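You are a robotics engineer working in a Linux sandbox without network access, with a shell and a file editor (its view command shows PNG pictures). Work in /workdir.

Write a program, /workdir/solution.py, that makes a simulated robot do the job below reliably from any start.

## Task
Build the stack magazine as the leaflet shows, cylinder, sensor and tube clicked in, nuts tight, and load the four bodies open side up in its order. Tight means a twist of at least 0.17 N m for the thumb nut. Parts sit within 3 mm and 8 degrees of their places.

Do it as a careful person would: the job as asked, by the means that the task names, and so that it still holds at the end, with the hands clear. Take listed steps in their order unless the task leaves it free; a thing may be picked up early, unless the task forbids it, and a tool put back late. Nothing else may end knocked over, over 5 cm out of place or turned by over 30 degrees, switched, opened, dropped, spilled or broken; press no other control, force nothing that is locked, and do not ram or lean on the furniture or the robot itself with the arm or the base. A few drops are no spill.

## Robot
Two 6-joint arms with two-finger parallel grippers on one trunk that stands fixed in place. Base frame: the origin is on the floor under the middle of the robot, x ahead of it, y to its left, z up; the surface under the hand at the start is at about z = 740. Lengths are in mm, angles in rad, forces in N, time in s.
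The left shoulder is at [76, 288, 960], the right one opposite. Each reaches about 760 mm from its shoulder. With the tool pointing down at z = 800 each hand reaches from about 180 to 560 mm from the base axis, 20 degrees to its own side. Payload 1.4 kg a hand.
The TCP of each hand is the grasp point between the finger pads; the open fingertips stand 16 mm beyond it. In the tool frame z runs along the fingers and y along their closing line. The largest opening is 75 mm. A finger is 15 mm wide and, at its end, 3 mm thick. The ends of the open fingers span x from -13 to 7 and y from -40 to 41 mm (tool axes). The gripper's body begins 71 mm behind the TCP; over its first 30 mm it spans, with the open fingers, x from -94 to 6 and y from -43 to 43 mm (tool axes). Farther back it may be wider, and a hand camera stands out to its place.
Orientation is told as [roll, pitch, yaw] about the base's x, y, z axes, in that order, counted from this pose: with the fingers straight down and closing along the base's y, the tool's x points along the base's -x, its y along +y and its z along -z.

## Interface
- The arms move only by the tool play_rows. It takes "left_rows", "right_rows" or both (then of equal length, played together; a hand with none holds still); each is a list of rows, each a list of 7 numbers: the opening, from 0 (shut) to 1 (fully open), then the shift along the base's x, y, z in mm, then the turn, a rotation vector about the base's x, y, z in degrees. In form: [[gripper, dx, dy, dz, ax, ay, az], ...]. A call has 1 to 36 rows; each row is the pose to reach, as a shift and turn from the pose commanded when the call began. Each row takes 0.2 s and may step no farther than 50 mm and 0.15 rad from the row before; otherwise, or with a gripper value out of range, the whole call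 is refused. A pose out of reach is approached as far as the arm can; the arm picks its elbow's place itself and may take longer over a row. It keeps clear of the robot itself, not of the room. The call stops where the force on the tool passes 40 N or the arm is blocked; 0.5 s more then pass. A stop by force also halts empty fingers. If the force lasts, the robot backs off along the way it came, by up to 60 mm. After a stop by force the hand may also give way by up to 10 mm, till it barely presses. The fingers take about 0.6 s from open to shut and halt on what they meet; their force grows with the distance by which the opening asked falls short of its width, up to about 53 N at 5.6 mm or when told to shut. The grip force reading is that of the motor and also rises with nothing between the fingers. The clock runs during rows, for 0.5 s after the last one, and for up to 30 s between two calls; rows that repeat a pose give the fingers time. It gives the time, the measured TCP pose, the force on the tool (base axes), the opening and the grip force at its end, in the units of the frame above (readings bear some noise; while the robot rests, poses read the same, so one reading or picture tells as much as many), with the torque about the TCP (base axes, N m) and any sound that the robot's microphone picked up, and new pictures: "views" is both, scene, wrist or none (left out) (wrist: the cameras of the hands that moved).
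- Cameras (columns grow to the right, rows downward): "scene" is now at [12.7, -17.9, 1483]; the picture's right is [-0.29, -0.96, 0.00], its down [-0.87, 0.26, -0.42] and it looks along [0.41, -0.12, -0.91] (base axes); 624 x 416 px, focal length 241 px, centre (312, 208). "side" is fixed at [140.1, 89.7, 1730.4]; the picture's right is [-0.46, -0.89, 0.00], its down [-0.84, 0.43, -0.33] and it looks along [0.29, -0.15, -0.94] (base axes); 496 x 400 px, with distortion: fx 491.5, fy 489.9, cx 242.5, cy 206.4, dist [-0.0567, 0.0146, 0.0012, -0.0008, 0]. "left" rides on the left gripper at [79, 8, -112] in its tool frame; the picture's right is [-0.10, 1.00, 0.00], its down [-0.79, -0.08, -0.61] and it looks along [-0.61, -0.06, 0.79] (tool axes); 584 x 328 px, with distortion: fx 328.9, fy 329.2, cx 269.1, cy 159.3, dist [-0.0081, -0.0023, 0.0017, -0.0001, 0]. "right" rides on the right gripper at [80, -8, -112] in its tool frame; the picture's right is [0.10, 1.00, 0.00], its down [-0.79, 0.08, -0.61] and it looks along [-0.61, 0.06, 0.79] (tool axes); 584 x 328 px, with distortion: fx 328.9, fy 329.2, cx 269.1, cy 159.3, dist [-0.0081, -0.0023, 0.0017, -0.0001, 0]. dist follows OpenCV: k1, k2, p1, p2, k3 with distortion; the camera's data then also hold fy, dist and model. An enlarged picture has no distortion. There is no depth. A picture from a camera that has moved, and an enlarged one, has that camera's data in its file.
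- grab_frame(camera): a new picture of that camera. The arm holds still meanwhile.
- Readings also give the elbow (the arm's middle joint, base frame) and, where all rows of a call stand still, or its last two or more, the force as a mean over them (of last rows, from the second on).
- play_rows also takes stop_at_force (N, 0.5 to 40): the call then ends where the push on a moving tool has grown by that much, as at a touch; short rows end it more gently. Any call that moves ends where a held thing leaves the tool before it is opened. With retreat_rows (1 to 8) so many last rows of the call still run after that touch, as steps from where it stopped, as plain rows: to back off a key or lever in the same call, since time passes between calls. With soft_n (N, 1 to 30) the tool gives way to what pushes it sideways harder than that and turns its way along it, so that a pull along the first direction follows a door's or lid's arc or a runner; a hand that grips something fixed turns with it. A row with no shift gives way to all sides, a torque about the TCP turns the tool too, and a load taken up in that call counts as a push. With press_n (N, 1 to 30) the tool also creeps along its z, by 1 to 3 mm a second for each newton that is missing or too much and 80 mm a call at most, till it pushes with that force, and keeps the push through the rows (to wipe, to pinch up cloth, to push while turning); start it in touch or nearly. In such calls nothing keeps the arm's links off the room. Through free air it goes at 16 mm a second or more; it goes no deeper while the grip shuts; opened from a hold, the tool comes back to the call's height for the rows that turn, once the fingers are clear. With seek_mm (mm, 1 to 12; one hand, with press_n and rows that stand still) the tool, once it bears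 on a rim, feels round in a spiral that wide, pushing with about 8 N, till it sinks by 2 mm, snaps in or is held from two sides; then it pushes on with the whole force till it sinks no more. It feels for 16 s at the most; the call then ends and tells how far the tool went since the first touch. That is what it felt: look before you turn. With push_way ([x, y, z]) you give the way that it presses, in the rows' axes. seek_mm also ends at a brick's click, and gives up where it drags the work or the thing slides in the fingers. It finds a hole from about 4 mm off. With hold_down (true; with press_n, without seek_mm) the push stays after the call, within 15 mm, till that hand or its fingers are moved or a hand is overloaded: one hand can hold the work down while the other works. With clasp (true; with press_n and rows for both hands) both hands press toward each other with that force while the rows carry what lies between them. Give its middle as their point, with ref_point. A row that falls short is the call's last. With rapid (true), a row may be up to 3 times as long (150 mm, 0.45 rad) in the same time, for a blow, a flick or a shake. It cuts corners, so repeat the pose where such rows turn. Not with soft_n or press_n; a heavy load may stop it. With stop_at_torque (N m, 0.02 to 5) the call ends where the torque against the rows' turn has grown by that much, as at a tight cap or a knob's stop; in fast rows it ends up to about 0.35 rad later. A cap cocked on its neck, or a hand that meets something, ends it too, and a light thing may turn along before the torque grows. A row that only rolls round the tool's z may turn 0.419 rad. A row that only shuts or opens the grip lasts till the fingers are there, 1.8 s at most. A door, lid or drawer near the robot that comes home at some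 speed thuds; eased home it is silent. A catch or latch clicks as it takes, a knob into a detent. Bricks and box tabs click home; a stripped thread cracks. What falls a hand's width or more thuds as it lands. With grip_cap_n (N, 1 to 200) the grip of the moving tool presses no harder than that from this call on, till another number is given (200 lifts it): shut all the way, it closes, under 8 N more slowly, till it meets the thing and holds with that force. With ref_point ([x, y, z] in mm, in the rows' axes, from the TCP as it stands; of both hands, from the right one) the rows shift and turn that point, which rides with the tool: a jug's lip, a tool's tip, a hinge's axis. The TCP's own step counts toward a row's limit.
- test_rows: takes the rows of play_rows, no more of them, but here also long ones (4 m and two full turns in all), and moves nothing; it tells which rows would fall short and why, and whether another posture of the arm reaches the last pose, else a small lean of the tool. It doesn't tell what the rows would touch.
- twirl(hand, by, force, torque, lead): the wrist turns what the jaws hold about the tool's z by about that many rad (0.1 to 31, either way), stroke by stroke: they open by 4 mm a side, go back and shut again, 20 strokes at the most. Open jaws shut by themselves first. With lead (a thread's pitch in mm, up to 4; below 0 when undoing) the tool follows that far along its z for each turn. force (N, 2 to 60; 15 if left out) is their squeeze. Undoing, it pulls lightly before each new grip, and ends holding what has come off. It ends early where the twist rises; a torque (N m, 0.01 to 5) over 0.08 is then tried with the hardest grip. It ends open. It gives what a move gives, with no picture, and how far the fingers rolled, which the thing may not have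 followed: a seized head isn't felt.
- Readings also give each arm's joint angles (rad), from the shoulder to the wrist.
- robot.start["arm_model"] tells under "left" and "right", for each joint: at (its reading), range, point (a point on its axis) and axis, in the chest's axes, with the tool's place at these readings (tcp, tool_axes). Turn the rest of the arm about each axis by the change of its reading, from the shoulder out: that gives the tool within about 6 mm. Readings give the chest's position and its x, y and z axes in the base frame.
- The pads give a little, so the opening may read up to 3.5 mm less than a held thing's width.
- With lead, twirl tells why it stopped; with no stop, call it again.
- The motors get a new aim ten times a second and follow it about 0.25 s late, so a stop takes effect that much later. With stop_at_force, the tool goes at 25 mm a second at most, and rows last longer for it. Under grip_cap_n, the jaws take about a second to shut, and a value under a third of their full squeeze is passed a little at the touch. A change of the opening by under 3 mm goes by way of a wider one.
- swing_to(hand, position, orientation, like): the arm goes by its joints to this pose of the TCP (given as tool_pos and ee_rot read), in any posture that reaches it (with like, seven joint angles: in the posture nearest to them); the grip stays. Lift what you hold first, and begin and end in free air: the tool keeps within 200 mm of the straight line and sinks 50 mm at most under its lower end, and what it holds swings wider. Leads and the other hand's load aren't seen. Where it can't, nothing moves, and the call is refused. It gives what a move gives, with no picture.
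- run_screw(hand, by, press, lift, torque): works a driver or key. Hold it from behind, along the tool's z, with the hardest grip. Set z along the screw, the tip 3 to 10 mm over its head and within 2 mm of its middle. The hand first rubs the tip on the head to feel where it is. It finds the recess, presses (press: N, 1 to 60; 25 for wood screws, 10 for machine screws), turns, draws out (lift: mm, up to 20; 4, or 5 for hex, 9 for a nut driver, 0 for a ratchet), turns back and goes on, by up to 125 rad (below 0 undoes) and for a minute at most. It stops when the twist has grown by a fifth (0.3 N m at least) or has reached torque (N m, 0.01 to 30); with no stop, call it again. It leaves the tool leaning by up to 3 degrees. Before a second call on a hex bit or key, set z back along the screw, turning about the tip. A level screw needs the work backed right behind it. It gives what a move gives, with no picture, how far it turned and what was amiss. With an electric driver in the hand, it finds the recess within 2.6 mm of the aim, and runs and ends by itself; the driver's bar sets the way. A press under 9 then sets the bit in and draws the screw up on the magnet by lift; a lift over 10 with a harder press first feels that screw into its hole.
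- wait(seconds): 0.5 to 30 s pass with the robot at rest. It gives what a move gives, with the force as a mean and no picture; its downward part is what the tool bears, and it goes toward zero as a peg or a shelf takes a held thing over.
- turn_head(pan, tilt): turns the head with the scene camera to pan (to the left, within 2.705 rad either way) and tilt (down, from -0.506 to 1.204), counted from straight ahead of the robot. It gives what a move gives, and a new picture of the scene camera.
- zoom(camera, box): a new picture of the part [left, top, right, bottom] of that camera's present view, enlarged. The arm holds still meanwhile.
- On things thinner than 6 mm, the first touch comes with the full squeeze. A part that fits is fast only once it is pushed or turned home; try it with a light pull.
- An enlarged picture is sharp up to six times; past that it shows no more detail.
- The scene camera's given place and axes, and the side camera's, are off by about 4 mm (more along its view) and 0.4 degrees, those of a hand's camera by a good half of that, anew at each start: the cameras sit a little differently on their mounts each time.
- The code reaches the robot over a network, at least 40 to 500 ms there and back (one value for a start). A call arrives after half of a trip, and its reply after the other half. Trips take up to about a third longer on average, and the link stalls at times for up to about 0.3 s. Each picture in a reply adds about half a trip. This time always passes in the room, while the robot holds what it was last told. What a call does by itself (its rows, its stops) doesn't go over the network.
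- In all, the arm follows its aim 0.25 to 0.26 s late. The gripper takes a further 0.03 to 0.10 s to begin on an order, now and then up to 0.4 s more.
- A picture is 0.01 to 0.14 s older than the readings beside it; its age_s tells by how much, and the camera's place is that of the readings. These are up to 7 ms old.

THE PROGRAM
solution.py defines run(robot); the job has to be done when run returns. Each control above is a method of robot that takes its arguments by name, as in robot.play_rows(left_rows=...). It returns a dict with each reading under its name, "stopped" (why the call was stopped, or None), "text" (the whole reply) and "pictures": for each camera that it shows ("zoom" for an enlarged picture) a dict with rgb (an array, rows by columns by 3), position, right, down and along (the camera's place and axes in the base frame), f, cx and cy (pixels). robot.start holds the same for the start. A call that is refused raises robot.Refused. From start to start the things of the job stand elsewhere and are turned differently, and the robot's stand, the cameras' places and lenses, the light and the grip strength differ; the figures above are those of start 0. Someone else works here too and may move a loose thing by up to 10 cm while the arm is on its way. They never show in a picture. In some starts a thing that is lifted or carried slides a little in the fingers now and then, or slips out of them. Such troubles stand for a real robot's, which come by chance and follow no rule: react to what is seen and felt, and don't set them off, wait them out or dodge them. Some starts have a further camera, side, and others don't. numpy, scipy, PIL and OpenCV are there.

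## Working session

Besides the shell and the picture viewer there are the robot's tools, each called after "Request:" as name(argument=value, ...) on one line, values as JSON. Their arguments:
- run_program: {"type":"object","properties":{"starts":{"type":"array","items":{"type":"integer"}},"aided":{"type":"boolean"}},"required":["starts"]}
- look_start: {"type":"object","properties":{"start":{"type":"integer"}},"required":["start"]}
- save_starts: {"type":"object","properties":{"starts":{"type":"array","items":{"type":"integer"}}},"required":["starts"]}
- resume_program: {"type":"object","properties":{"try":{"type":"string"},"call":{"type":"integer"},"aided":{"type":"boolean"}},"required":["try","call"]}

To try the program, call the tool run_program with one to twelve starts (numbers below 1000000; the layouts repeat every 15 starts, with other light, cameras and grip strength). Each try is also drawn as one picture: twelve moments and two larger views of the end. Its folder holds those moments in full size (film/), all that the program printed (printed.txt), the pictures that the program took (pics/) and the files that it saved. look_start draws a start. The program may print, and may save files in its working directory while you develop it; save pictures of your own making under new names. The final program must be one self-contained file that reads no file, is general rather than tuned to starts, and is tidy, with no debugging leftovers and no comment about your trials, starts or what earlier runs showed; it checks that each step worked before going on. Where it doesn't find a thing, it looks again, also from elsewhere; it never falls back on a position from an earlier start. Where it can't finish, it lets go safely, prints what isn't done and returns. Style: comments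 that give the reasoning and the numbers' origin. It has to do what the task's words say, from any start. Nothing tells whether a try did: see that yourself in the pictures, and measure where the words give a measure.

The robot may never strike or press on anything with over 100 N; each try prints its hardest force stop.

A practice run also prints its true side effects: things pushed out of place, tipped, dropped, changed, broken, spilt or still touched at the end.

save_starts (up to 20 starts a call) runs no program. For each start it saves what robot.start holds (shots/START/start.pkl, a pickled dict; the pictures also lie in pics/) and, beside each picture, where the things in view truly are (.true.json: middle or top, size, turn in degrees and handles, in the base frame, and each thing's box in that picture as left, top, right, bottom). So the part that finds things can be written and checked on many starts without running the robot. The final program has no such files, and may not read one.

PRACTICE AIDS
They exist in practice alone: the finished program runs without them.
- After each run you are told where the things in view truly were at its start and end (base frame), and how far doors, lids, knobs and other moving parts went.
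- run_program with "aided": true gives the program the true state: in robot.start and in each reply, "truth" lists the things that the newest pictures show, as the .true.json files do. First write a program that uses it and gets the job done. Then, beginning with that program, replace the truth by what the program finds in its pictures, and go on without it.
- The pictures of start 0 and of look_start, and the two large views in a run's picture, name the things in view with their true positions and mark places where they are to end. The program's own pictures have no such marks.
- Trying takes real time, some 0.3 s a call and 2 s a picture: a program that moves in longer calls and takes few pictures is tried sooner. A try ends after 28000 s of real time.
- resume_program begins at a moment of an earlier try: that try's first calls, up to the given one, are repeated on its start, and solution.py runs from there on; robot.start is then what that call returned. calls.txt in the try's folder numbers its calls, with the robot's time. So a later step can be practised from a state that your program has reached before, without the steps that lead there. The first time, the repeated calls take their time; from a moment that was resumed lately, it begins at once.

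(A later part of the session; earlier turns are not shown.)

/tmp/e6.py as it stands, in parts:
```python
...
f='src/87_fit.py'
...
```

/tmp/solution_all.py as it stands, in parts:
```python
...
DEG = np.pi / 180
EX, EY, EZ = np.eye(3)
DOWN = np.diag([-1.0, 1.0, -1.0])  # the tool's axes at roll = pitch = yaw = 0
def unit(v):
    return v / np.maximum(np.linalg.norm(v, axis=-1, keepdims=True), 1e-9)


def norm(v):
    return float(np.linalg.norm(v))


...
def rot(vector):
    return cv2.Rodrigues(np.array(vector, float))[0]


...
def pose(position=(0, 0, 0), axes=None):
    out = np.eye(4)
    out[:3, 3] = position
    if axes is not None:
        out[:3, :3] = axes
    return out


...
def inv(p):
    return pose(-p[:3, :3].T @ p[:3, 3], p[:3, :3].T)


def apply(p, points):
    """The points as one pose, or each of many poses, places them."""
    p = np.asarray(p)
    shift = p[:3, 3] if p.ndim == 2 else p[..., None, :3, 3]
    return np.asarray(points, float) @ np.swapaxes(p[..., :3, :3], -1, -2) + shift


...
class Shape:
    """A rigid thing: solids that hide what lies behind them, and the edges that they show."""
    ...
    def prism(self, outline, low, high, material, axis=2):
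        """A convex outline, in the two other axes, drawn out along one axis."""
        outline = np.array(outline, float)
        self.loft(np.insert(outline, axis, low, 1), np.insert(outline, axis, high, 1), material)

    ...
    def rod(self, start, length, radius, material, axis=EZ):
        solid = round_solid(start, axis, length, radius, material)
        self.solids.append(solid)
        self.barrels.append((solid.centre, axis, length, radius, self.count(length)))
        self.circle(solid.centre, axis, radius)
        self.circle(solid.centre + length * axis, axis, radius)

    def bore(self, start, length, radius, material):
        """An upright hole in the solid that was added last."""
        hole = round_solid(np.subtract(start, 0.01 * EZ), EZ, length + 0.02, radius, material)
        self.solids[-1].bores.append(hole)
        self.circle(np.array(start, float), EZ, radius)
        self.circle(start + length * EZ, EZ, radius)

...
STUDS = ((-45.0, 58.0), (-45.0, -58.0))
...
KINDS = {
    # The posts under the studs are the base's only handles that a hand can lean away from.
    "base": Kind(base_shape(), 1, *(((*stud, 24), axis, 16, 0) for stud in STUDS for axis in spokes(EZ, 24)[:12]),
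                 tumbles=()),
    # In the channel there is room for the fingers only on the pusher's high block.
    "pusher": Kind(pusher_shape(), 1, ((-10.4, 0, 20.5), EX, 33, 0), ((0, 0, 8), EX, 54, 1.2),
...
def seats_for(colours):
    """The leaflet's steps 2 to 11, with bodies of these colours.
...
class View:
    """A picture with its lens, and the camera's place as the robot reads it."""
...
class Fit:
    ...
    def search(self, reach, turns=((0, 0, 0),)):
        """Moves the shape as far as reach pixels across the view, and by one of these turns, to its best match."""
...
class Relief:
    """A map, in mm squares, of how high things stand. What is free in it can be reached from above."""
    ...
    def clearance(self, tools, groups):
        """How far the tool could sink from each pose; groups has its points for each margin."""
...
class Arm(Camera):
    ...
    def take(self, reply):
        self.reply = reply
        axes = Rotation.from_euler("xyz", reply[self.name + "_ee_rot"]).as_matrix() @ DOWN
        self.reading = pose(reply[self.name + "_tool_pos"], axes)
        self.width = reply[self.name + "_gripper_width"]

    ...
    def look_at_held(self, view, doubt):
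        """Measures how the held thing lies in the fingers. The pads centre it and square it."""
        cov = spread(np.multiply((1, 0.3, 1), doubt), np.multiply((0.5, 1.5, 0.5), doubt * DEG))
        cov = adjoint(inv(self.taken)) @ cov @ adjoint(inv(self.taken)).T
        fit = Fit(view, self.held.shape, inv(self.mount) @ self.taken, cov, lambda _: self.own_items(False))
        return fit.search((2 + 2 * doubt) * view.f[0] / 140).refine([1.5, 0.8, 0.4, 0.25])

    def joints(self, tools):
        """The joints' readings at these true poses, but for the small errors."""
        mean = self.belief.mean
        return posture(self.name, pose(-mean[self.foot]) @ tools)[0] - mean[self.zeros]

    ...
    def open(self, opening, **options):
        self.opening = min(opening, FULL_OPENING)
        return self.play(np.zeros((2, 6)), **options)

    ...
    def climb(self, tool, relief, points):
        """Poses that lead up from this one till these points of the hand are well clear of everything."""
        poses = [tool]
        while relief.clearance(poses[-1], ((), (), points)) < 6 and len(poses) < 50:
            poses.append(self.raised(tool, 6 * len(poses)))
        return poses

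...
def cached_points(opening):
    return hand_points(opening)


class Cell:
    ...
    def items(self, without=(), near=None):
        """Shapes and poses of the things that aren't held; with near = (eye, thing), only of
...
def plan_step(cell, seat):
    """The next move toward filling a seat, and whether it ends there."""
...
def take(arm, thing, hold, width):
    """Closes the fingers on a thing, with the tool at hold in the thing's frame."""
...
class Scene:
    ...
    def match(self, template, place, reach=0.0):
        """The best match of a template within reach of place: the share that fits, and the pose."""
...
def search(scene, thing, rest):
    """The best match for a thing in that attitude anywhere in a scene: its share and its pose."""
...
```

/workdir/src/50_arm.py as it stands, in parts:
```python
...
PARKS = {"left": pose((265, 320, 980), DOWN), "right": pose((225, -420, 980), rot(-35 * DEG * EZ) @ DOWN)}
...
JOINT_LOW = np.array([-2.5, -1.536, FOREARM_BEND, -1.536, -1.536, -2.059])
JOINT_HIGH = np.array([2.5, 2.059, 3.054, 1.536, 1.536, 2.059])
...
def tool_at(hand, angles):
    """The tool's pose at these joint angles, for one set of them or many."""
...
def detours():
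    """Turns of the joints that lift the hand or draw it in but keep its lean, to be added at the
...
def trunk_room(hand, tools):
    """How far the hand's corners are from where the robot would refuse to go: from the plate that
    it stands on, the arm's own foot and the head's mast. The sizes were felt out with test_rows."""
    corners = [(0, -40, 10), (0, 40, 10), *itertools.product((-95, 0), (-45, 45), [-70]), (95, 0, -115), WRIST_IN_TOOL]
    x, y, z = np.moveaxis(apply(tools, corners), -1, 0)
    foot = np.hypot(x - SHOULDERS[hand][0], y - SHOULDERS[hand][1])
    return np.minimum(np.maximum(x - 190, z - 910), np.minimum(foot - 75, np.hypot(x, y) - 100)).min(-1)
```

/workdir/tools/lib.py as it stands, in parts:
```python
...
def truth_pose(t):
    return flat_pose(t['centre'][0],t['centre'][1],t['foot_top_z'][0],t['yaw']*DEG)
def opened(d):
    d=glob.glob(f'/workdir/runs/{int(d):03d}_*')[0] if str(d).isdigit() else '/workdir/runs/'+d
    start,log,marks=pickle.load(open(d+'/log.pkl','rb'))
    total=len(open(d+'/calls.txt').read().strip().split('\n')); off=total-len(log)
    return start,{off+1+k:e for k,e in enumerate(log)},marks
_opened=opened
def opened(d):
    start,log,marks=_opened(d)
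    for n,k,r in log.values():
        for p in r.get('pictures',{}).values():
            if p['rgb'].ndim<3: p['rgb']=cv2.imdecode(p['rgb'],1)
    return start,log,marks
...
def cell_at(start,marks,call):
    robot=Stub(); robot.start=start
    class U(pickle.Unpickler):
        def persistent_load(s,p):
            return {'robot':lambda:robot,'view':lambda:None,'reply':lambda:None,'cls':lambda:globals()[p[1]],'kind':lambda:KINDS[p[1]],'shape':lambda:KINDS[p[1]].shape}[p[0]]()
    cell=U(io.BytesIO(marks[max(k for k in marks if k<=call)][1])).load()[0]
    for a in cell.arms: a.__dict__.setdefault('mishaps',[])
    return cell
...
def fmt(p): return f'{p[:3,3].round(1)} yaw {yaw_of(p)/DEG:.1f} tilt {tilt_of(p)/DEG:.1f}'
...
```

Request:
resume_program(try="032_start57", call=486, aided=true)

```text
start 57: the program ran to its end; ended at 1272 s after 38 calls; force stops 0; side effects: none; picture: runs/044_start57/film.png
truly, at the start (base frame, mm): magazine base middle [483.0, 30.0, 771.0], turned -85.0 degrees; pusher block middle [423.0, 243.0, 751.0], turned 59.0 degrees; tube bridge middle [338.0, 41.0, 747.0], turned -1.0 degrees; wide-bore cylinder body middle [431.0, -196.0, 752.0], turned -133.0 degrees; wide-bore cylinder body middle [383.0, -368.0, 752.0], turned -110.0 degrees; wide-bore cylinder body middle [497.0, -297.0, 752.0], turned -51.0 degrees; wide-bore cylinder body middle [347.0, -207.0, 752.0], turned 20.0 degrees; feed cylinder middle [597.0, -8.0, 756.0], turned -87.0 degrees; light sensor middle [297.0, -66.0, 761.0], turned 60.0 degrees; thumb nut middle [270.0, 43.0, 746.0], turned 175.0 degrees; thumb nut middle [363.0, -293.0, 746.0], turned -108.0 degrees; stack tube middle [580.0, -178.0, 782.0], turned -159.0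 degrees
truly, at the end (base frame, mm): magazine base middle [428.0, -11.0, 771.0], turned -49.0 degrees; pusher block middle [430.0, -13.0, 763.0], turned -48.0 degrees; tube bridge middle [399.0, 23.0, 785.0], turned 132.0 degrees; wide-bore cylinder body middle [439.0, -245.0, 752.0], turned -138.0 degrees; wide-bore cylinder body middle [383.0, -368.0, 752.0], turned -110.0 degrees; wide-bore cylinder body middle [497.0, -297.0, 752.0], turned -51.0 degrees; wide-bore cylinder body middle [347.0, -207.0, 752.0], turned 20.0 degrees; feed cylinder middle [471.0, -59.0, 774.0], turned -48.0 degrees; light sensor middle [398.0, 93.0, 769.0], turned -49.0 degrees; thumb nut middle [442.0, 61.0, 798.0], turned -102.0 degrees; thumb nut middle [355.0, -16.0, 798.0], turned 73.0 degrees; stack tube middle [580.0, -178.0, 782.0], turned -159.0 degrees; magazine leaflet middle [761.0, 63.0, 873.0], turned -85.0 degrees
calls 524 t 1271.7
```

```bash
cd /workdir; grep -E '>>>|lost|TROUBLE|Error' $(ls -d runs/04*_start57 | tail -1)/trace.txt | cut -c1-200 | cut -d' ' -f3-
```

```text
>>> method 6 offset (tool x,y) [-0.8  0.1] w 74.7 dt 2.2 w0 38.7 TRUE [431.0, -196.0] z[840.0, 865.0] yaw -134.0 tilt 0 TRUE [432.0, -196.0] z[740.0, 765.0] yaw -133.0 tilt 0
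>>> method 6 offset (tool x,y) [ 0.1 -2.5] w 74.6 dt 2.5 w0 38.5 TRUE [430.0, -196.0] z[839.0, 864.0] yaw -133.0 tilt 1 TRUE [427.0, -196.0] z[740.0, 765.0] yaw -135.0 tilt 0
>>> method 6 offset (tool x,y) [-0.5 -0.4] w 74.8 dt 2.3 w0 38.7 TRUE [430.0, -196.0] z[837.0, 863.0] yaw -135.0 tilt 0 TRUE [430.0, -196.0] z[740.0, 765.0] yaw -135.0 tilt 0
>>> method 6 offset (tool x,y) [-0.5 -0.4] w 75.0 dt 2.5 w0 38.8 TRUE [431.0, -195.0] z[837.0, 862.0] yaw -135.0 tilt 0 TRUE [430.0, -195.0] z[740.0, 765.0] yaw -135.0 tilt 0
>>> method 6 offset (tool x,y) [-0.9 -0.2] w 74.5 dt 2.3 w0 38.7 TRUE [429.0, -196.0] z[838.0, 864.0] yaw -135.0 tilt 0 TRUE [429.0, -196.0] z[740.0, 765.0] yaw -135.0 tilt 0
!!!!! TROUBLE the purple body isn't where it was expected < <module> run run work sight
lost TRUE [439.0, -245.0] z[740.0, 765.0] yaw -138.0 tilt 0
```

```bash
cd /workdir; grep -v 'search' runs/039_start66/trace.txt | tail -32 | cut -c1-210; echo; grep -v 'search' runs/039_start67/trace.txt | sed -n '1,200p' | grep -n -E 'drag|aside|=====|stop|TROUBLE|~|SURVEY|fit .* (bridge|base) sup 0.[0-4]' | cut -c1-230 | head -50
```

```text
[31 120s]   took pusher in 3 w 31.8 gf 60.4
[33 124s]     held pusher d1 sup 0.92 [-0.1  0.1  0.1] [-0.1  0.2 -0.1] w 31.8
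[36 131s] -- drag base:l lean 10/10 w16 cost 23.3 from [605.  -8.] to [441.  47.] -67 base [605.3  -7.9 740. ] yaw -88.4 tilt 0.0 TRUE [608.0, -7.0] z[740.0, 803.0] yaw -89.0 tilt 0
[36 131s] -- aside sensor:l lean 25/25 w16 cost 6.1 from [617. 154.] to [ 351. -120.] -80
[40 148s]   took sensor in 4 w 14.8 gf 59.7
[42 153s]     held sensor d1 sup 0.79 [ 0.2 -0.2 -0.2] [ 0.1  0.1 -0.1] w 14.8
[45 160s] -- drag base:l lean 10/10 w16 cost 20.9 from [606.  -8.] to [440.  57.] -71 base [605.8  -8.4 740. ] yaw -88.5 tilt 0.0 TRUE [608.0, -7.0] z[740.0, 803.0] yaw -89.0 tilt 0
[46 166s]     fit left base sup 0.96 innov [-5.   1.9  0.5] [0.3 0.3 0.4]
[50 176s]   took base in 5 w 15.4 gf 59.3
[54 185s]     fit left base sup 0.98 innov [ 5.8 -4.4  0.1] [-0.1  0.1 -5.6]
[54 185s] -- drag base:l lean 0/0 w16 cost 18.6 from [524.  24.] to [438.  52.] -70 base [524.2  23.6 740. ] yaw -81.6 tilt 0.0 TRUE [527.0, 25.0] z[740.0, 803.0] yaw -82.0 tilt 0
[58 201s]   took base in 4 w 15.6 gf 60.1
[62 210s] -- drag None base [439.9  50.3 740. ] yaw -71.8 tilt 0.0 TRUE [443.0, 52.0] z[740.0, 803.0] yaw -72.0 tilt 0
[62 210s] ===== pusher:l lean 0/0 w33 cost 0.3 from [502. 270.] to [441.  48.] -72
[64 222s]     fit left pusher sup 0.85 innov [-1.  -4.2 -1.2] [-0.   0.1 -0.2]
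[67 231s]   took pusher in 5 w 31.7 gf 59.5
[69 236s]     held pusher d1 sup 0.99 [-0.  -0.1 -0.8] [ 0.1 -0.4  0.3] w 31.7
[70 240s]     lined in 1 [ 0.3  0.4 -0.4] [ 0.2  0.3 -0.1]
[72 247s]     at [ 0.8 -0.2 -0.2] [-0.4 -0.3  0.1] F [-1.1, 0.8, 7.6]
[73 250s]     eased [-0.4, -0.1, 4.0]
[76 256s]     pushed to [ 4.3 -0.1 12.3] [-0.6  0.2 -0.1] [3.2, -0.9, 4.7]
[78 260s]   seated [ 0.  -0.5  0.5] [-0.1 -0.6 -0.1] 0.99 TRUE [444.0, 48.0] z[752.0, 774.0] yaw -72.0 tilt 0
[78 260s] -- stop cylinder:l lean 15/15 w9 cost 9.1 from [523. 352.] to [526. 300.] -20
[79 269s]     fit left cylinder sup 0.00 innov [-0.   0.1 -0. ] [0. 0. 0.]
[79 269s]     fit left cylinder sup 0.07 innov [  5.7 -15.1   2.4] [-0.  -0.1 -4.5]
[79 269s] !!!!! TROUBLE the cylinder isn't where it was expected < fill relocate new take sight
[81 274s] !!!!! TROUBLE the left arm finds no free way < survey survey park travel way_across
[83 278s] !!!!! TROUBLE the left arm finds no free way < survey survey park travel way_across
[83 278s] !!!!! TROUBLE the left arm finds no free way < survey survey park travel way_across
[83 278s] !!!!! TROUBLE the left arm finds no free way < survey survey park travel way_across
[83 278s] !!!!! TROUBLE the left arm finds no free way < survey survey park travel way_across
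[83 278s] !!!!! TROUBLE the left arm finds no free way < run run park travel way_across

9:[19 70s]   SURVEY? base  [469.1  -6.8 740. ] yaw -84.4 tilt 0.0 TRUE [472.0, -5.0] z[740.0, 803.0] yaw -84.0 tilt 0
10:[19 70s] -- drag base:l lean 0/0 w16 cost 14.7 from [469.  -7.] to [376.  -9.] -50 base [469.1  -6.8 740. ] yaw -84.4 tilt 0.0 TRUE [472.0, -5.0] z[740.0, 803.0] yaw -84.0 tilt 0
11:[19 70s] -- aside bridge:r lean 0/0 w56 cost 4.1 from [278.  45.] to [ 377. -420.] 60
12:[20 84s]     fit right bridge sup 0.07 innov [ 3.2 -1.9  0.2] [-0.1 -0.2  0.1]
13:[20 84s]     fit right bridge sup 0.07 innov [-10.  -21.8   7.5] [-0.1 -0.1 -3.3]
14:[20 84s] !!!!! TROUBLE the bridge isn't where it was expected < bring_base relocate new take sight
20:[34 120s]   SURVEY? base  [469.1  -7.6 740. ] yaw -84.3 tilt 0.0 TRUE [472.0, -5.0] z[740.0, 803.0] yaw -84.0 tilt 0
21:[34 120s] -- drag base:l lean 0/0 w16 cost 14.7 from [469.  -8.] to [376. -10.] -50 base [469.1  -7.6 740. ] yaw -84.3 tilt 0.0 TRUE [472.0, -5.0] z[740.0, 803.0] yaw -84.0 tilt 0
22:[34 120s] -- aside bridge:l lean 15/15 w56 cost 4.6 from [254. -32.] to [502. 270.] 0
25:[44 152s] -- drag base:l lean 0/0 w16 cost 10.8 from [469.  -8.] to [376. -10.] -50 base [469.   -7.6 740. ] yaw -84.3 tilt 0.0 TRUE [472.0, -5.0] z[740.0, 803.0] yaw -84.0 tilt 0
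26:[44 152s] -- aside cylinder:l lean 0/0 w22 cost 4.8 from [399. 195.] to [427. 330.] 80
30:[53 180s] -- drag base:l lean 0/0 w16 cost 7.5 from [467.  -7.] to [386.  -3.] -56 base [466.6  -7.  740. ] yaw -84.2 tilt 0.0 TRUE [472.0, -5.0] z[740.0, 803.0] yaw -84.0 tilt 0
32:[61 205s] -- drag None base [393.   0. 740.] yaw -53.9 tilt 0.0 TRUE [398.0, 4.0] z[740.0, 803.0] yaw -54.0 tilt 0
33:[61 205s] ===== pusher:l lean 0/0 w33 cost 0.4 from [333. 281.] to [394.  -2.] -54
41:[76 249s] ===== cylinder:l lean 10/10 w22 cost 0.8 from [428. 330.] to [430. -52.] -54
45:[89 292s]    ~ snap 
49:[93 302s] ===== sensor:l lean 5/5 w24 cost 0.4 from [308. 195.] to [371. 108.] -54
53:[103 328s]    ~ snap 
56:[106 333s] ===== bridge:l lean 0/0 w56 cost 0.2 from [503. 268.] to [366.  38.] -54
59:[111 344s]     fit left base sup 0.07 innov [0.3 1.9 0.5] [ 0.1 -0.1  0.1]
60:[111 344s]     fit left base sup 0.05 innov [11.   0.8  3.7] [ 0.  -0.1 -3.4]
61:[111 344s] !!!!! TROUBLE the base isn't where it was expected < run work fill insert sight
62:[112 351s]   set aside bridge
64:[129 380s]   SURVEY? base  [334.8 -59.9 740. ] yaw -27.8 tilt 0.0 TRUE [341.0, -59.0] z[740.0, 803.0] yaw -28.0 tilt 0
65:[129 380s] !!!!! TROUBLE there is no way to bring the base within reach < run work bring_base new plan_drag
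66:[142 389s]   SURVEY? base  [335.5 -57.3 740. ] yaw -27.8 tilt 0.0 TRUE [341.0, -59.0] z[740.0, 803.0] yaw -28.0 tilt 0
67:[142 389s] !!!!! TROUBLE there is no way to bring the base within reach < run work bring_base new plan_drag
68:[152 401s]   SURVEY? base  [335.4 -58.5 740. ] yaw -27.8 tilt 0.0 TRUE [341.0, -59.0] z[740.0, 803.0] yaw -28.0 tilt 0
69:[152 401s] !!!!! TROUBLE there is no way to bring the base within reach < run work bring_base new plan_drag
70:[162 412s]   SURVEY? base  [335.4 -59.8 740. ] yaw -27.8 tilt 0.0 TRUE [341.0, -59.0] z[740.0, 803.0] yaw -28.0 tilt 0
71:[162 412s] !!!!! TROUBLE there is no way to bring the base within reach < run work bring_base new plan_drag
72:[172 423s]   SURVEY? base  [335.8 -57.3 740. ] yaw -27.8 tilt 0.0 TRUE [341.0, -59.0] z[740.0, 803.0] yaw -28.0 tilt 0
73:[172 423s] !!!!! TROUBLE there is no way to bring the base within reach < run work bring_base new plan_drag
```

```bash
cd /workdir; cat src/50_arm.py | sed -n 1,126p; cat > /tmp/c.py <<'EOF'
exec(open('/workdir/tools/lib.py').read())
start,log,marks=_opened('039_start66'); print({k:v[0] for k,v in marks.items()})
cell=cell_at(start,marks,83)
for a in cell.arms: a.take(log[83][2])
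arm=cell.arms[0]; print(cell.wall,cell.table_front,fmt(arm.tool),arm.joints(arm.tool),arm.joints(PARKS['left']),fmt(cell.easel[0][1]))
relief=Relief(cell.items()+cell.easel,135); points=np.vstack(cached_points(round(max(arm.opening,arm.width))))
up,down=arm.climb(arm.tool,relief,points),arm.climb(PARKS['left'],relief,points)
print(len(up),len(down),fmt(up[-1]),relief.clearance(up[-1],((),(),points)))
ends=arm.joints(np.array([up[-1],down[-1]])); print(ends)
zeros, foot = arm.belief.mean[arm.zeros], arm.belief.mean[arm.foot]
low, high = np.minimum(ends, JOINT_LOW + 0.06), np.maximum(ends, JOINT_HIGH - 0.06)
for detour in list(detours())[:8]:
    stops = ends[0], *np.clip(ends + detour, low, high), ends[1]
    angles = np.vstack([np.linspace(a, b, int(np.abs(b - a).max() / 0.04) + 2) for a, b in zip(stops, stops[1:])])
    tools = pose(foot) @ tool_at('left', angles + zeros)
    print(relief.clearance(tools, ((), (), points)).min().round(1), trunk_room('left', tool_at('left', angles))[::6].round(), (cell.wall - 20 - apply(tools, points)[..., 1].max(-1))[::6].round())
EOF
OMP_NUM_THREADS=1 python3 /tmp/c.py
```

```text
# ---------------------------------------------------------------------------
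# The arm's kinematics. The lengths come from robot.start["arm_model"].
# ---------------------------------------------------------------------------

HANDS = ("left", "right")
SHOULDERS = {"left": np.array([60.0, 300.0, 960.0]), "right": np.array([60.0, -300.0, 960.0])}
# Here the hands hide next to none of the table from the head, and keep off the wall on the left.
PARKS = {"left": pose((265, 320, 980), DOWN), "right": pose((225, -420, 980), rot(-35 * DEG * EZ) @ DOWN)}
UPPER_ARM, FOREARM, WRIST_LINK, SHOULDER_OUT = 264.0, 252.25, 74.0, 20.0
FOREARM_BEND = 0.2402  # the forearm's line against its joint's zero
WRIST_IN_TOOL = np.array([-44.0, 0.0, -166.3])  # where the last two axes cross
# Swing, shoulder, elbow, pitch, sway, roll. The elbow's lower end is where the arm is stretched.
JOINT_LOW = np.array([-2.5, -1.536, FOREARM_BEND, -1.536, -1.536, -2.059])
JOINT_HIGH = np.array([2.5, 2.059, 3.054, 1.536, 1.536, 2.059])


def posture(hand, tools):
    """Joint angles, points on the joints' axes and those axes, for one tool pose or many."""
    tools = np.asarray(tools)
    x, z = tools[..., :3, 0], tools[..., :3, 2]
    wrist = tools[..., :3, 3] + tools[..., :3, :3] @ WRIST_IN_TOOL
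    foot = np.broadcast_to(SHOULDERS[hand], wrist.shape)
    out = unit((wrist - foot) * [1, 1, 0])
    across = np.cross(EZ, out)
    sway = np.arcsin(np.clip((z * across).sum(-1), -1, 1))
    link = unit(z - across * np.sin(sway)[..., None])
    sway_axis = np.cross(across, link)
    roll = np.arctan2((np.cross(sway_axis, x) * z).sum(-1), (sway_axis * x).sum(-1))
    shoulder, pitch_point = foot + SHOULDER_OUT * out, wrist - WRIST_LINK * link
    far, high = ((pitch_point - shoulder) * out).sum(-1), (pitch_point - shoulder)[..., 2]
    cos = (far ** 2 + high ** 2 - UPPER_ARM ** 2 - FOREARM ** 2) / (2 * UPPER_ARM * FOREARM)
    bend = np.arccos(np.clip(cos, -1, 1))
    lift = np.arctan2(far, high) - np.arctan2(FOREARM * np.sin(bend), UPPER_ARM + FOREARM * np.cos(bend))
    elbow = shoulder + UPPER_ARM * (np.sin(lift)[..., None] * out + np.cos(lift)[..., None] * EZ)
    pitch = wrap(np.arctan2((link * out).sum(-1), link[..., 2]) - lift - bend - FOREARM_BEND)
    angles = np.stack([np.arctan2(out[..., 1], out[..., 0]), lift,
                       bend + FOREARM_BEND - np.maximum(cos - 1, 0), pitch, sway, roll], -1)
    points = np.stack([foot, shoulder, elbow, pitch_point, wrist, wrist], -2)
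    axes = np.stack([np.broadcast_to(EZ, out.shape), across, across, across, sway_axis, z], -2)
    return angles, points, axes


def tool_at(hand, angles):
    """The tool's pose at these joint angles, for one set of them or many."""
    swing, lift, elbow, pitch, sway, roll = np.moveaxis(angles, -1, 0)[..., None]
    out = np.cos(swing) * EX + np.sin(swing) * EY
    upper, fore, link = (np.sin(angle) * out + np.cos(angle) * EZ
                         for angle in (lift, lift + elbow - FOREARM_BEND, lift + elbow + pitch))
    across = np.cross(EZ, out)
    z, sway_axis = np.cos(sway) * link + np.sin(sway) * across, np.cross(across, link)
    x = np.cos(roll) * sway_axis + np.sin(roll) * np.cross(z, sway_axis)
    wrist = SHOULDERS[hand] + SHOULDER_OUT * out + UPPER_ARM * upper + FOREARM * fore + WRIST_LINK * link
    tools = np.tile(np.eye(4), (*wrist.shape[:-1], 1, 1))
    tools[..., :3, :3] = np.stack([x, np.cross(z, x), z], -1)
    tools[..., :3, 3] = wrist - tools[..., :3, :3] @ WRIST_IN_TOOL
    return tools


def detours():
    """Turns of the joints that lift the hand or draw it in but keep its lean, to be added at the
    two ends of a sweep; the least come first."""
    turns = [np.array([0, -lift, elbow, lift - elbow, 0, 0])
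             for lift in (0.05, 0.1, 0.2, 0.3, 0.45, 0.6, 0.8) for elbow in (0, -0.1, 0.15, -0.3, 0.35, -0.6, 0.6)]
    pairs = [(first * turn, second * turn) for turn in turns for first, second in ((1, 0), (0, 1), (1, 1))]
    return [np.zeros((2, 6))] + sorted(pairs, key=lambda pair: np.abs(pair)[:, 1:3].sum())


def bend(tool, points, axes, turns):
    """The tool's pose after the joints have turned by so much."""
    for point, axis, turn in zip(points[::-1], axes[::-1], turns[::-1]):
        turning = rot(turn * axis)
        tool = pose(point - turning @ point, turning) @ tool
    return tool


# ---------------------------------------------------------------------------
# The hand, in the tool's frame.
# ---------------------------------------------------------------------------

FULL_OPENING = 75.0
# A finger's cross sections, fitted to its outline in the hand's pictures: z, the x of its far
# edge, and its thickness. The edge on the camera's side is straight.
FINGER_SECTIONS = ((15.4, -4.7, 2.7), (6.7, -13.5, 4.35), (-10.8, -25.5, 7.35),
                   (-47.5, -54.8, 22.7), (-52.0, -75.0, 28.0))
FINGER_EDGE = 5.9


def hand_shape(opening):
    s = Shape(1.5)
    s.box((-104, 3), (-70, 70), (-85, -59), "finger")
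    s.points, s.tangents = s.points[:0], s.tangents[:0]  # the palm only hides things
    for way in (-1, 1):
        pad = way * opening / 2
        rings = [np.array([(FINGER_EDGE, pad, z), (x, pad, z), (x, pad + way * thick, z),
                           (FINGER_EDGE, pad + way * thick, z)]) for z, x, thick in FINGER_SECTIONS]
        for lower, upper in zip(rings, rings[1:]):
            s.loft(lower, upper, "finger")
    return s


def hand_points(opening):
    """Points that hem in the hand: on the fingertips, on the fingers' roots, and on the rest."""
    def fingers(heights, spacing):
        points = []
        for z in heights:
            far = np.interp(-z, (-16, -7, 11, 44, 58), (-7, -15, -28, -60, -104))
            thick = np.interp(-z, (-16, -7, 11, 52), (3, 4.4, 7.4, 28))
            points += itertools.product(np.linspace(far, 7, int((7 - far) / spacing) + 2),
                                        np.outer((-1, 1), (opening / 2, opening / 2 + thick)).flat, [z])
        return np.array(points)

    palm = list(itertools.product(np.linspace(-104, 8, 7), np.linspace(-68, 68, 8), [-58]))
    camera = list(itertools.product((70, 86, 102), (-24, 0, 24), (-102, -130)))
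    wrist = [(-44, 0, z) + radius * spokes(EZ, 20) for z, radius in ((-145, 60), (-160, 85), (-230, 85))]
    return fingers(range(16, -12, -3), 4), fingers(range(-17, -53, -7), 8), np.vstack([palm, camera, *wrist])


def trunk_room(hand, tools):
    """How far the hand's corners are from where the robot would refuse to go: from the plate that
    it stands on, the arm's own foot and the head's mast. The sizes were felt out with test_rows."""
    corners = [(0, -40, 10), (0, 40, 10), *itertools.product((-95, 0), (-45, 45), [-70]), (95, 0, -115), WRIST_IN_TOOL]
    x, y, z = np.moveaxis(apply(tools, corners), -1, 0)
    foot = np.hypot(x - SHOULDERS[hand][0], y - SHOULDERS[hand][1])
    return np.minimum(np.maximum(x - 190, z - 910), np.minimum(foot - 75, np.hypot(x, y) - 100)).min(-1)
{19: 'plan drag', 28: 'plan drag', 36: 'plan drag', 45: 'plan drag', 54: 'plan drag', 62: 'plan pusher', 78: 'plan cylinder', 79: 'let go', 81: 'let go', 83: 'let go'}
442 326 [564.  343.8 911.1] yaw -100.2 tilt 165.2 [-0.1   1.01  0.65  1.45  0.22  1.62] [ 0.06 -0.08  1.89  1.32 -0.03  0.07] [739.8  81.3 740. ] yaw -81.2 tilt 0.0
1 1 [564.  343.8 911.1] yaw -100.2 tilt 165.2 10.706812720042876
[[-0.1   1.01  0.65  1.45  0.22  1.62]
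 [ 0.06 -0.08  1.89  1.32 -0.03  0.07]]
10.7 [315. 304. 265. 212. 183. 145.  84.  38.] [  3.  -4. -16. -15.  -4.  18.  21.  17.]
10.7 [315. 304. 266. 217. 186. 148.  93.  38.] [  3.  -2. -15. -16.  -7.  14.  21.  17.]
10.7 [315. 303. 262. 207. 176. 136.  73.  25.] [  3.  -4. -16. -16.  -4.  18.  21.  18.]
10.7 [315. 304. 264. 212. 179. 141.  82.  25.] [  3.  -2. -15. -17.  -7.  14.  22.  18.]
10.7 [315. 305. 270. 224. 190. 152. 102.  46.] [  3.  -1. -14. -17.  -9.  10.  22.  18.]
10.7 [315. 302. 259. 201. 168. 126.  61.  11.] [  3.  -4. -16. -16.  -4.  18.  22.  19.]
10.7 [315. 318. 282. 233. 200. 159. 105.  47.] [  3.  -1. -13. -17.  -9.   9.  22.  18.]
10.7 [315. 303. 261. 205. 174. 134.  71.  23.] [  3.  -4. -16. -16.  -4.  18.  21.  18.]
```

```bash
cd /workdir; cat > /tmp/d.py <<'EOF'
exec(open('/workdir/tools/lib.py').read())
import re
R=[]
for d in sorted(glob.glob('/workdir/runs/039_*')+glob.glob('/workdir/runs/032_*')):
    tr=open(d+'/trace.txt').read().split('\n'); start,log,marks=_opened(d.split('/')[-1]); cur=None
    for l in tr:
        m=re.search(r'===== (.*):(.) lean (\d+)/(\d+)',l)
        if m: cur=m.groups()
        m=re.match(r'\[(\d+) \d+s\] +(?:at|lined in \d+) \[(.*?)\]',l)
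        if m and cur and 'body' in cur[0]:
            r=log[int(m[1])][2]; T=r.get('truth') or []; hand={'l':'left','r':'right'}[cur[1]]
            bel=np.array(m[2].split(),float)
            g=lambda n:[t for t in T if n in t['name']]
            if not (g('bridge') and g('magazine base') and g('stack tube')): continue
            c=(np.array(g('bridge')[0]['centre'])+g('stack tube')[0]['centre'])/2
            b=[t for t in g('body') if t['centre'][2]>860]
            if not b: continue
            true=np.array(b[0]['centre'])-c; belw=rot(g('magazine base')[0]['yaw']*DEG*EZ)@bel
            A=Rotation.from_euler('xyz',r[hand+'_ee_rot']).as_matrix()@DOWN; y=unit(A[:,1]*[1,1,0]); x=np.cross(y,-EZ)
            e=true-belw; R.append((e@x,e@y,int(cur[3])*np.sign(A[:,2]@x),int(d[-2:])))
R=np.array(R); print(len(R),R[:,:2].mean(0),R[:,:2].std(0))
for lo,hi in ((-40,-12),(-12,-2),(-2,2),(2,12),(12,40)):
    k=(R[:,2]>lo)&(R[:,2]<=hi); print(lo,hi,k.sum(),R[k,:2].mean(0),R[k,:2].std(0))
for s in sorted(set(R[:,3])): print(int(s),R[R[:,3]==s,:2].mean(0),end='; ')
EOF
OMP_NUM_THREADS=1 python3 /tmp/d.py 2>&1 | grep -v -i warn
```

```text
  k=(R[:,2]>lo)&(R[:,2]<=hi); print(lo,hi,k.sum(),R[k,:2].mean(0),R[k,:2].std(0))
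  ret = um.true_divide(
  ret = _var(a, axis=axis, dtype=dtype, out=out, ddof=ddof,
  arrmean = um.true_divide(arrmean, div, out=arrmean,
  ret = um.true_divide(
114 [0.58 0.06] [0.65 0.45]
-40 -12 12 [0.8  0.23] [0.74 0.44]
-12 -2 8 [ 0.21 -0.25] [0.42 0.26]
-2 2 40 [0.91 0.21] [0.52 0.48]
2 12 54 [ 0.34 -0.03] [0.61 0.4 ]
12 40 0 [nan nan] [nan nan]
45 [0.37 0.39]; 46 [0.77 0.11]; 48 [-1.15  0.2 ]; 49 [0.16 0.21]; 52 [ 0.05 -0.3 ]; 55 [-0.16  0.35]; 56 [ 0.69 -0.31]; 58 [0.55 0.15]; 59 [0.97 0.18]; 60 [1.05 0.03]; 61 [0.7  0.08]; 62 [ 1.01 -0.16]; 63 [0.83 0.18]; 64 [0.76 0.53]; 65 [0.7  0.18]; 68 [ 0.19 -0.25]; 69 [ 0.97 -0.11]; 
```

```bash
cd /workdir; cat > /tmp/d.py <<'EOF'
exec(open('/workdir/tools/lib.py').read())
import re,collections
R=collections.defaultdict(list); S={s.name.split()[-1]:s for s in seats_for(['purple']*4)}
N={'pusher':'pusher block','cylinder':'feed cylinder','sensor':'light sensor','bridge':'tube bridge','nut':'thumb nut','tube':'stack tube','body':'wide-bore cylinder body'}
for d in sorted(glob.glob('/workdir/runs/039_*')+glob.glob('/workdir/runs/032_*')):
    tr=open(d+'/trace.txt').read().split('\n'); start,log,marks=_opened(d.split('/')[-1]); cur=None
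    for l in tr:
        m=re.search(r'===== (.*):(.) lean (\d+)/(\d+)',l)
        if m: cur=m.groups()
        m=re.match(r'\[(\d+) \d+s\] +(?:lined in \d+) \[(.*?)\]',l)
        if m and cur:
            name=cur[0].split()[-1]; r=log[int(m[1])][2]; T=r.get('truth') or []; hand={'l':'left','r':'right'}[cur[1]]
            bel=np.array(m[2].split(),float); g=lambda n:[t for t in T if n in t['name']]
            if not g('magazine base') or not g(N[name]): continue
            B=truth_pose(g('magazine base')[0]); seats=[S[name].pose[:3,3]] if name!='nut' else [np.array((*s,58)) for s in STUDS]
            es=[np.array(t['centre'])-KINDS[cur[0]].height/2*EZ-apply(B,p+(S[name].depth+3)*EZ+bel) for t in g(N[name]) for p in seats]
            e=min(es,key=norm)
            A=Rotation.from_euler('xyz',r[hand+'_ee_rot']).as_matrix()@DOWN; y=unit(A[:,1]*[1,1,0]); x=np.cross(y,-EZ)
            if norm(e)<4: R[name].append((e@x,e@y,e[2],*(e@B[:3,:2])))
for n,r in R.items(): print(n,len(r),'tool x,y,up | base x,y',np.mean(r,0),np.std(r,0))
EOF
OMP_NUM_THREADS=1 python3 /tmp/d.py 2>&1 | grep -v -i warn
```

```text
pusher 25 tool x,y,up | base x,y [-0.18 -0.    0.01  0.17 -0.13] [0.37 0.5  0.48 0.47 0.4 ]
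cylinder 26 tool x,y,up | base x,y [ 0.71 -0.02  0.2  -0.51 -0.11] [1.38 0.59 0.76 1.47 0.58]
sensor 21 tool x,y,up | base x,y [ 0.02 -0.27  0.43  0.2   0.22] [0.68 0.48 0.87 0.51 0.65]
bridge 20 tool x,y,up | base x,y [ 0.78 -0.08  0.72  0.13  0.32] [0.57 0.42 0.36 0.4  0.91]
nut 40 tool x,y,up | base x,y [-0.    0.02 -0.36  0.37  0.1 ] [1.08 0.67 1.4  0.9  0.82]
tube 39 tool x,y,up | base x,y [ 0.26 -0.16 -0.42  0.23 -0.26] [0.89 0.62 0.63 0.73 0.79]
body 57 tool x,y,up | base x,y [ 0.63  0.11  0.73  0.22 -0.01] [0.81 0.79 0.78 0.8  1.  ]
```

```bash
cd /workdir; cat > /tmp/e.py <<'EOF'
exec(open('/workdir/tools/lib.py').read())
import re
def body(k,colour='purple'):
    s = Shape(1.5); s.rod((0, 0, 0.2), 24.7, 20*k, colour); s.bore((0, 0, 4), 20.9, 17.3*k, "hole"); s.rod((0, 0, 4), 20.7, 12.4*k, colour); s.bore((0, 0, 4), 20.7, 10.85*k, "hole"); return s
def bridge(dx,dy,dr):
    s = Shape(2.5); x, y, cut = 27.85+dx, 69.9+dy, 6.4
    s.prism([(x, y - cut), (x - cut, y), (cut - x, y), (-x, y - cut),(-x, cut - y), (cut - x, -y), (x - cut, -y), (x, cut - y)], 0.2, 13.9, "black")
    s.bore((0, 0, 5), 8.9, 24.5+dr, "black"); s.bore((0, 0, 0.2), 4.9, 21.4+dr, "black")
    for way in (-1, 1): s.bore((0, 58 * way, 0.2), 13.7, 3.6, "black")
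    return s
for d in ['039_start%d'%k for k in (58,59,60,62,63,65,69)]:
    tr=open('runs/'+d+'/trace.txt').read().split('\n'); start,log,marks=opened(d)
    for name,models in (('purple body',[body(1),body(0.993)]),('bridge',[bridge(0,0,0),bridge(-0.2,-0.5,-0.17)])):
        i=[i for i,l in enumerate(tr) if '===== '+name in l][0]; n0=int(tr[i][1:].split()[0])
        n=int([l for l in tr[i:] if 'held '+name in l][0][1:].split()[0])
        cell=cell_at(start,marks,n0); seat=[s for s in cell.seats if s.name==name][0]
        move,_=plan_step(cell,seat); arm=move.arm; arm.take(log[n-1][2]); arm.held=move.thing; arm.taken=arm.grip=inv(move.hold)
        v=View(log[n][2]['pictures']['zoom']); out=[]
        for m in models:
            move.thing.shape=m; f=arm.look_at_held(v,1); out.append(f'{f.support:.2f} {((arm.mount@f.place)[:3,3]-arm.taken[:3,3]).round(2)}')
        print(d,name,out)
EOF
OMP_NUM_THREADS=1 python3 /tmp/e.py 2>&1 | grep -v -i warn
```

```text
039_start58 purple body ['0.87 [-0.73  0.04 -0.3 ]', '0.88 [-0.39 -0.   -0.88]']
039_start58 bridge ['0.86 [-0.78 -0.1  -0.85]', '0.86 [-0.52 -0.14 -1.46]']
039_start59 purple body ['0.82 [ 0.82  0.14 -0.74]', '0.83 [ 1.1   0.06 -1.26]']
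039_start59 bridge ['0.86 [0.25 0.05 0.21]', '0.86 [ 0.52 -0.   -0.41]']
039_start60 purple body ['0.77 [-0.79  0.06 -0.39]', '0.78 [-0.58  0.07 -0.82]']
039_start60 bridge ['0.85 [-0.35  0.01  0.19]', '0.85 [-0.06  0.05 -0.48]']
039_start62 purple body ['0.79 [-0.29  0.03 -0.88]', '0.81 [ 0.01 -0.   -1.39]']
039_start62 bridge ['0.90 [-0.78  0.06 -0.39]', '0.87 [-0.67 -0.02 -0.57]']
039_start63 purple body ['0.91 [-0.27  0.16  0.74]', '0.90 [-0.01  0.13  0.29]']
039_start63 bridge ['0.83 [ 0.25 -0.03 -0.34]', '0.82 [ 0.52  0.01 -0.96]']
039_start65 purple body ['0.90 [-1.43 -0.06 -1.16]', '0.90 [-1.21 -0.06 -1.54]']
039_start65 bridge ['0.94 [-1.37  0.02 -0.76]', '0.85 [-1.52 -0.03 -1.22]']
039_start69 purple body ['0.71 [ 0.18  0.12 -0.61]', '0.70 [ 0.34  0.1  -1.  ]']
039_start69 bridge ['0.83 [ 0.41 -0.05  0.69]', '0.83 [ 0.7  -0.01  0.01]']
```

```bash
cd /workdir; grep -v -E 'search|fit (left|right) base' runs/039_start64/trace.txt | awk '/===== nut/{f=1} f' | awk '/===== tube/{exit} 1' | cut -c1-190; echo; grep -v -E 'fit (left|right) base' runs/039_start65/trace.txt | grep -B3 -A1 "window" | cut -c1-190
```

```text
[137 390s] ===== nut:l lean 0/0 w22 cost 0.3 from [392. 270.] to [503. 126.] 172
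[140 398s]   took nut in 3 w 20.8 gf 53.1
[142 402s]     held nut d1 sup 0.29 [-0.8  0.  -0.5] [-0.  -0.4 -0. ] w 20.8
[142 402s]     held nut d5 sup 0.18 [-9.9  2.8  1.7] [-1.6  1.3 -0.1] w 20.8
[142 402s] !!!!! TROUBLE the nut doesn't lie in the fingers as it should < run work fill insert check_grip
[143 404s]   set aside nut
[160 432s]   inspect nut  [564.5 177.7 740. ] yaw 7.8 tilt 0.0 TRUE [566.0, 180.0] z[740.0, 752.0] yaw -96.0 tilt 0
[160 432s]   SURVEY? base  [446.3  79.6 740. ] yaw -87.9 tilt 0.0 TRUE [444.0, 81.0] z[740.0, 803.0] yaw -88.0 tilt 0
[160 432s] ===== nut:l lean 0/0 w22 cost 0.3 from [451. 307.] to [503. 127.] 152
[164 446s]   took nut in 4 w 20.4 gf 52.8
[167 453s]     held nut d1 sup 0.73 [-0.3  0.1  0.1] [-0.1 -0.1 -0. ] w 20.4
[172 475s]     lined in 5 [ 0.7 -0.3 -0.5] [0.1 0.  0. ]
[174 480s]     at [-0.2 -0.2  1.4] [ 0.3 -0.1  0.2] F [4.9, -0.9, 8.3]
[175 483s]     eased [-0.2, -0.9, 2.6]
[175 483s]   nut arm left [27, 0]
[239 675s]     nut h 54.58 rows 23 twist -0.07 stopped in row 19 (left hand):
[243 685s]     nut h 54.20 rows 23 twist -0.22 stopped in row 2 (left hand): 
[247 694s]     nut h 54.20 rows 13 twist 0.27 
[251 700s]     nut h 54.32 rows 23 twist -0.37 stopped in row 2 (left hand): 
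[255 709s]     nut h 54.26 rows 13 twist 0.16 
[260 720s]     nut h 53.69 rows 23 twist -0.06 stopped in row 2 (left hand): 
[264 728s]     nut h 54.13 rows 13 twist 0.21 
[268 735s]     nut h 54.24 rows 23 twist 0.0 stopped in row 2 (left hand): 
[272 744s]     nut h 54.25 rows 13 twist 0.24 
[272 744s] !!!!! TROUBLE the nut doesn't get tight < run run work new tighten
[285 752s]     fit scene base sup 0.36 innov [-0.9  2.8 -0.4] [-0.1 -0.1 -0.8]
[285 752s]   SURVEY? base  [448.7  80.4 740. ] yaw -89.7 tilt 0.0 TRUE [448.0, 83.0] z[740.0, 803.0] yaw -90.0 tilt 0
[288 774s]   nut arm left [27, 0]
[292 779s]     nut h 54.37 rows 23 twist -0.09 stopped in row 2 (left hand): 
[296 788s]     nut h 54.44 rows 13 twist 0.24 
[302 802s]     nut h 54.36 rows 23 twist -0.16 stopped in row 3 (left hand): 
[306 811s]     nut h 54.42 rows 13 twist 0.31 
[308 814s] ===== nut:l lean 0/0 w22 cost 0.5 from [567. 179.] to [392. 127.] -51
[312 825s]   took nut in 4 w 20.6 gf 53.4
[314 828s]     held nut d1 sup 0.76 [ 0.   0.  -0.2] [ 0.  -0.2  0. ] w 20.6
[316 838s]     lined in 2 [-0.4  0.4  0.4] [-0.  -0.1 -0.1]
[318 843s]     at [-0.7 -0.6  1.4] [-0.1  0.  -0.1] F [1.4, 0.7, 7.9]
[319 846s]     eased [-1.2, 0.8, 1.6]
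[319 846s]   nut arm left [27, 0]
[383 1038s]     nut h 54.48 rows 23 twist 0.0 stopped in row 19 (left hand):
[387 1049s]     nut h 54.32 rows 23 twist -0.22 stopped in row 3 (left hand): 
[391 1059s]     nut h 54.30 rows 13 twist 0.46 
[393 1062s] -- stop tube:r lean 5/5 w48 cost 6.6 from [ 535. -333.] to [467. -90.] 40
[395 1071s]     fit right tube sup 0.99 innov [ 0.4  1.1 -4.2] [-0.3  0.6  0.1]
[399 1079s]   took tube in 6 w 46.8 gf 52.7
[401 1082s]     held tube d1 sup 1.00 [ 0.  -0.  -0.6] [-0.  -0.4 -0. ] w 46.8

[111 385s]    ~  stopped in row 3 (right hand): the held thing left the tool; the commanded pose is now the measured one
[111 385s] !!!!! TROUBLE the right arm was held up (stopped in row 3 (right hand): the held thing left the tool; the commanded pose is now the measured one) < work fill leave follow play_pos
[112 387s]   seated [0.7 0.1 0.7] [-0.1 -0.2  0.2] 0.69 TRUE [487.0, -61.0] z[758.0, 790.0] yaw -55.0 tilt 0
[115 400s] !!!!! TROUBLE the sensor's window can't be made out < run work fill new find_window
[128 407s]   search scene base 0.90 [448.6  -7.  740. ] yaw -56.0 tilt 0.0
--
[128 407s]     fit scene sensor sup 0.37 innov [ 0.  -2.  -2.7] [-1.4 -0.  -0. ]
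[128 407s]   SURVEY? base  [450.5  -6.3 740. ] yaw -55.0 tilt 0.0 TRUE [451.0, -8.0] z[740.0, 803.0] yaw -55.0 tilt 0
[128 407s] -- drag None base [450.5  -6.3 740. ] yaw -55.0 tilt 0.0 TRUE [451.0, -8.0] z[740.0, 803.0] yaw -55.0 tilt 0
[129 437s] !!!!! TROUBLE the sensor's window can't be made out < run work fill new find_window
[142 445s]   search scene base 0.91 [448.8  -4.9 740. ] yaw -56.0 tilt 0.0
--
[142 445s]   SURVEY? base  [450.4  -5.  740. ] yaw -55.0 tilt 0.0 TRUE [451.0, -8.0] z[740.0, 803.0] yaw -55.0 tilt 0
[142 445s] -- drag None base [450.4  -5.  740. ] yaw -55.0 tilt 0.0 TRUE [451.0, -8.0] z[740.0, 803.0] yaw -55.0 tilt 0
[143 473s]     fit left sensor sup 0.80 innov [ 2.9 -3.8 -0.7] [-0.1  0.  -0.1]
[143 473s]   window [ 2.1 -1.4  0. ] [ 0.   0.  -0.1]
[143 473s] ===== sensor:l lean 0/0 w24 cost 0.3 from [286. 152.] to [433. 100.] -55
```

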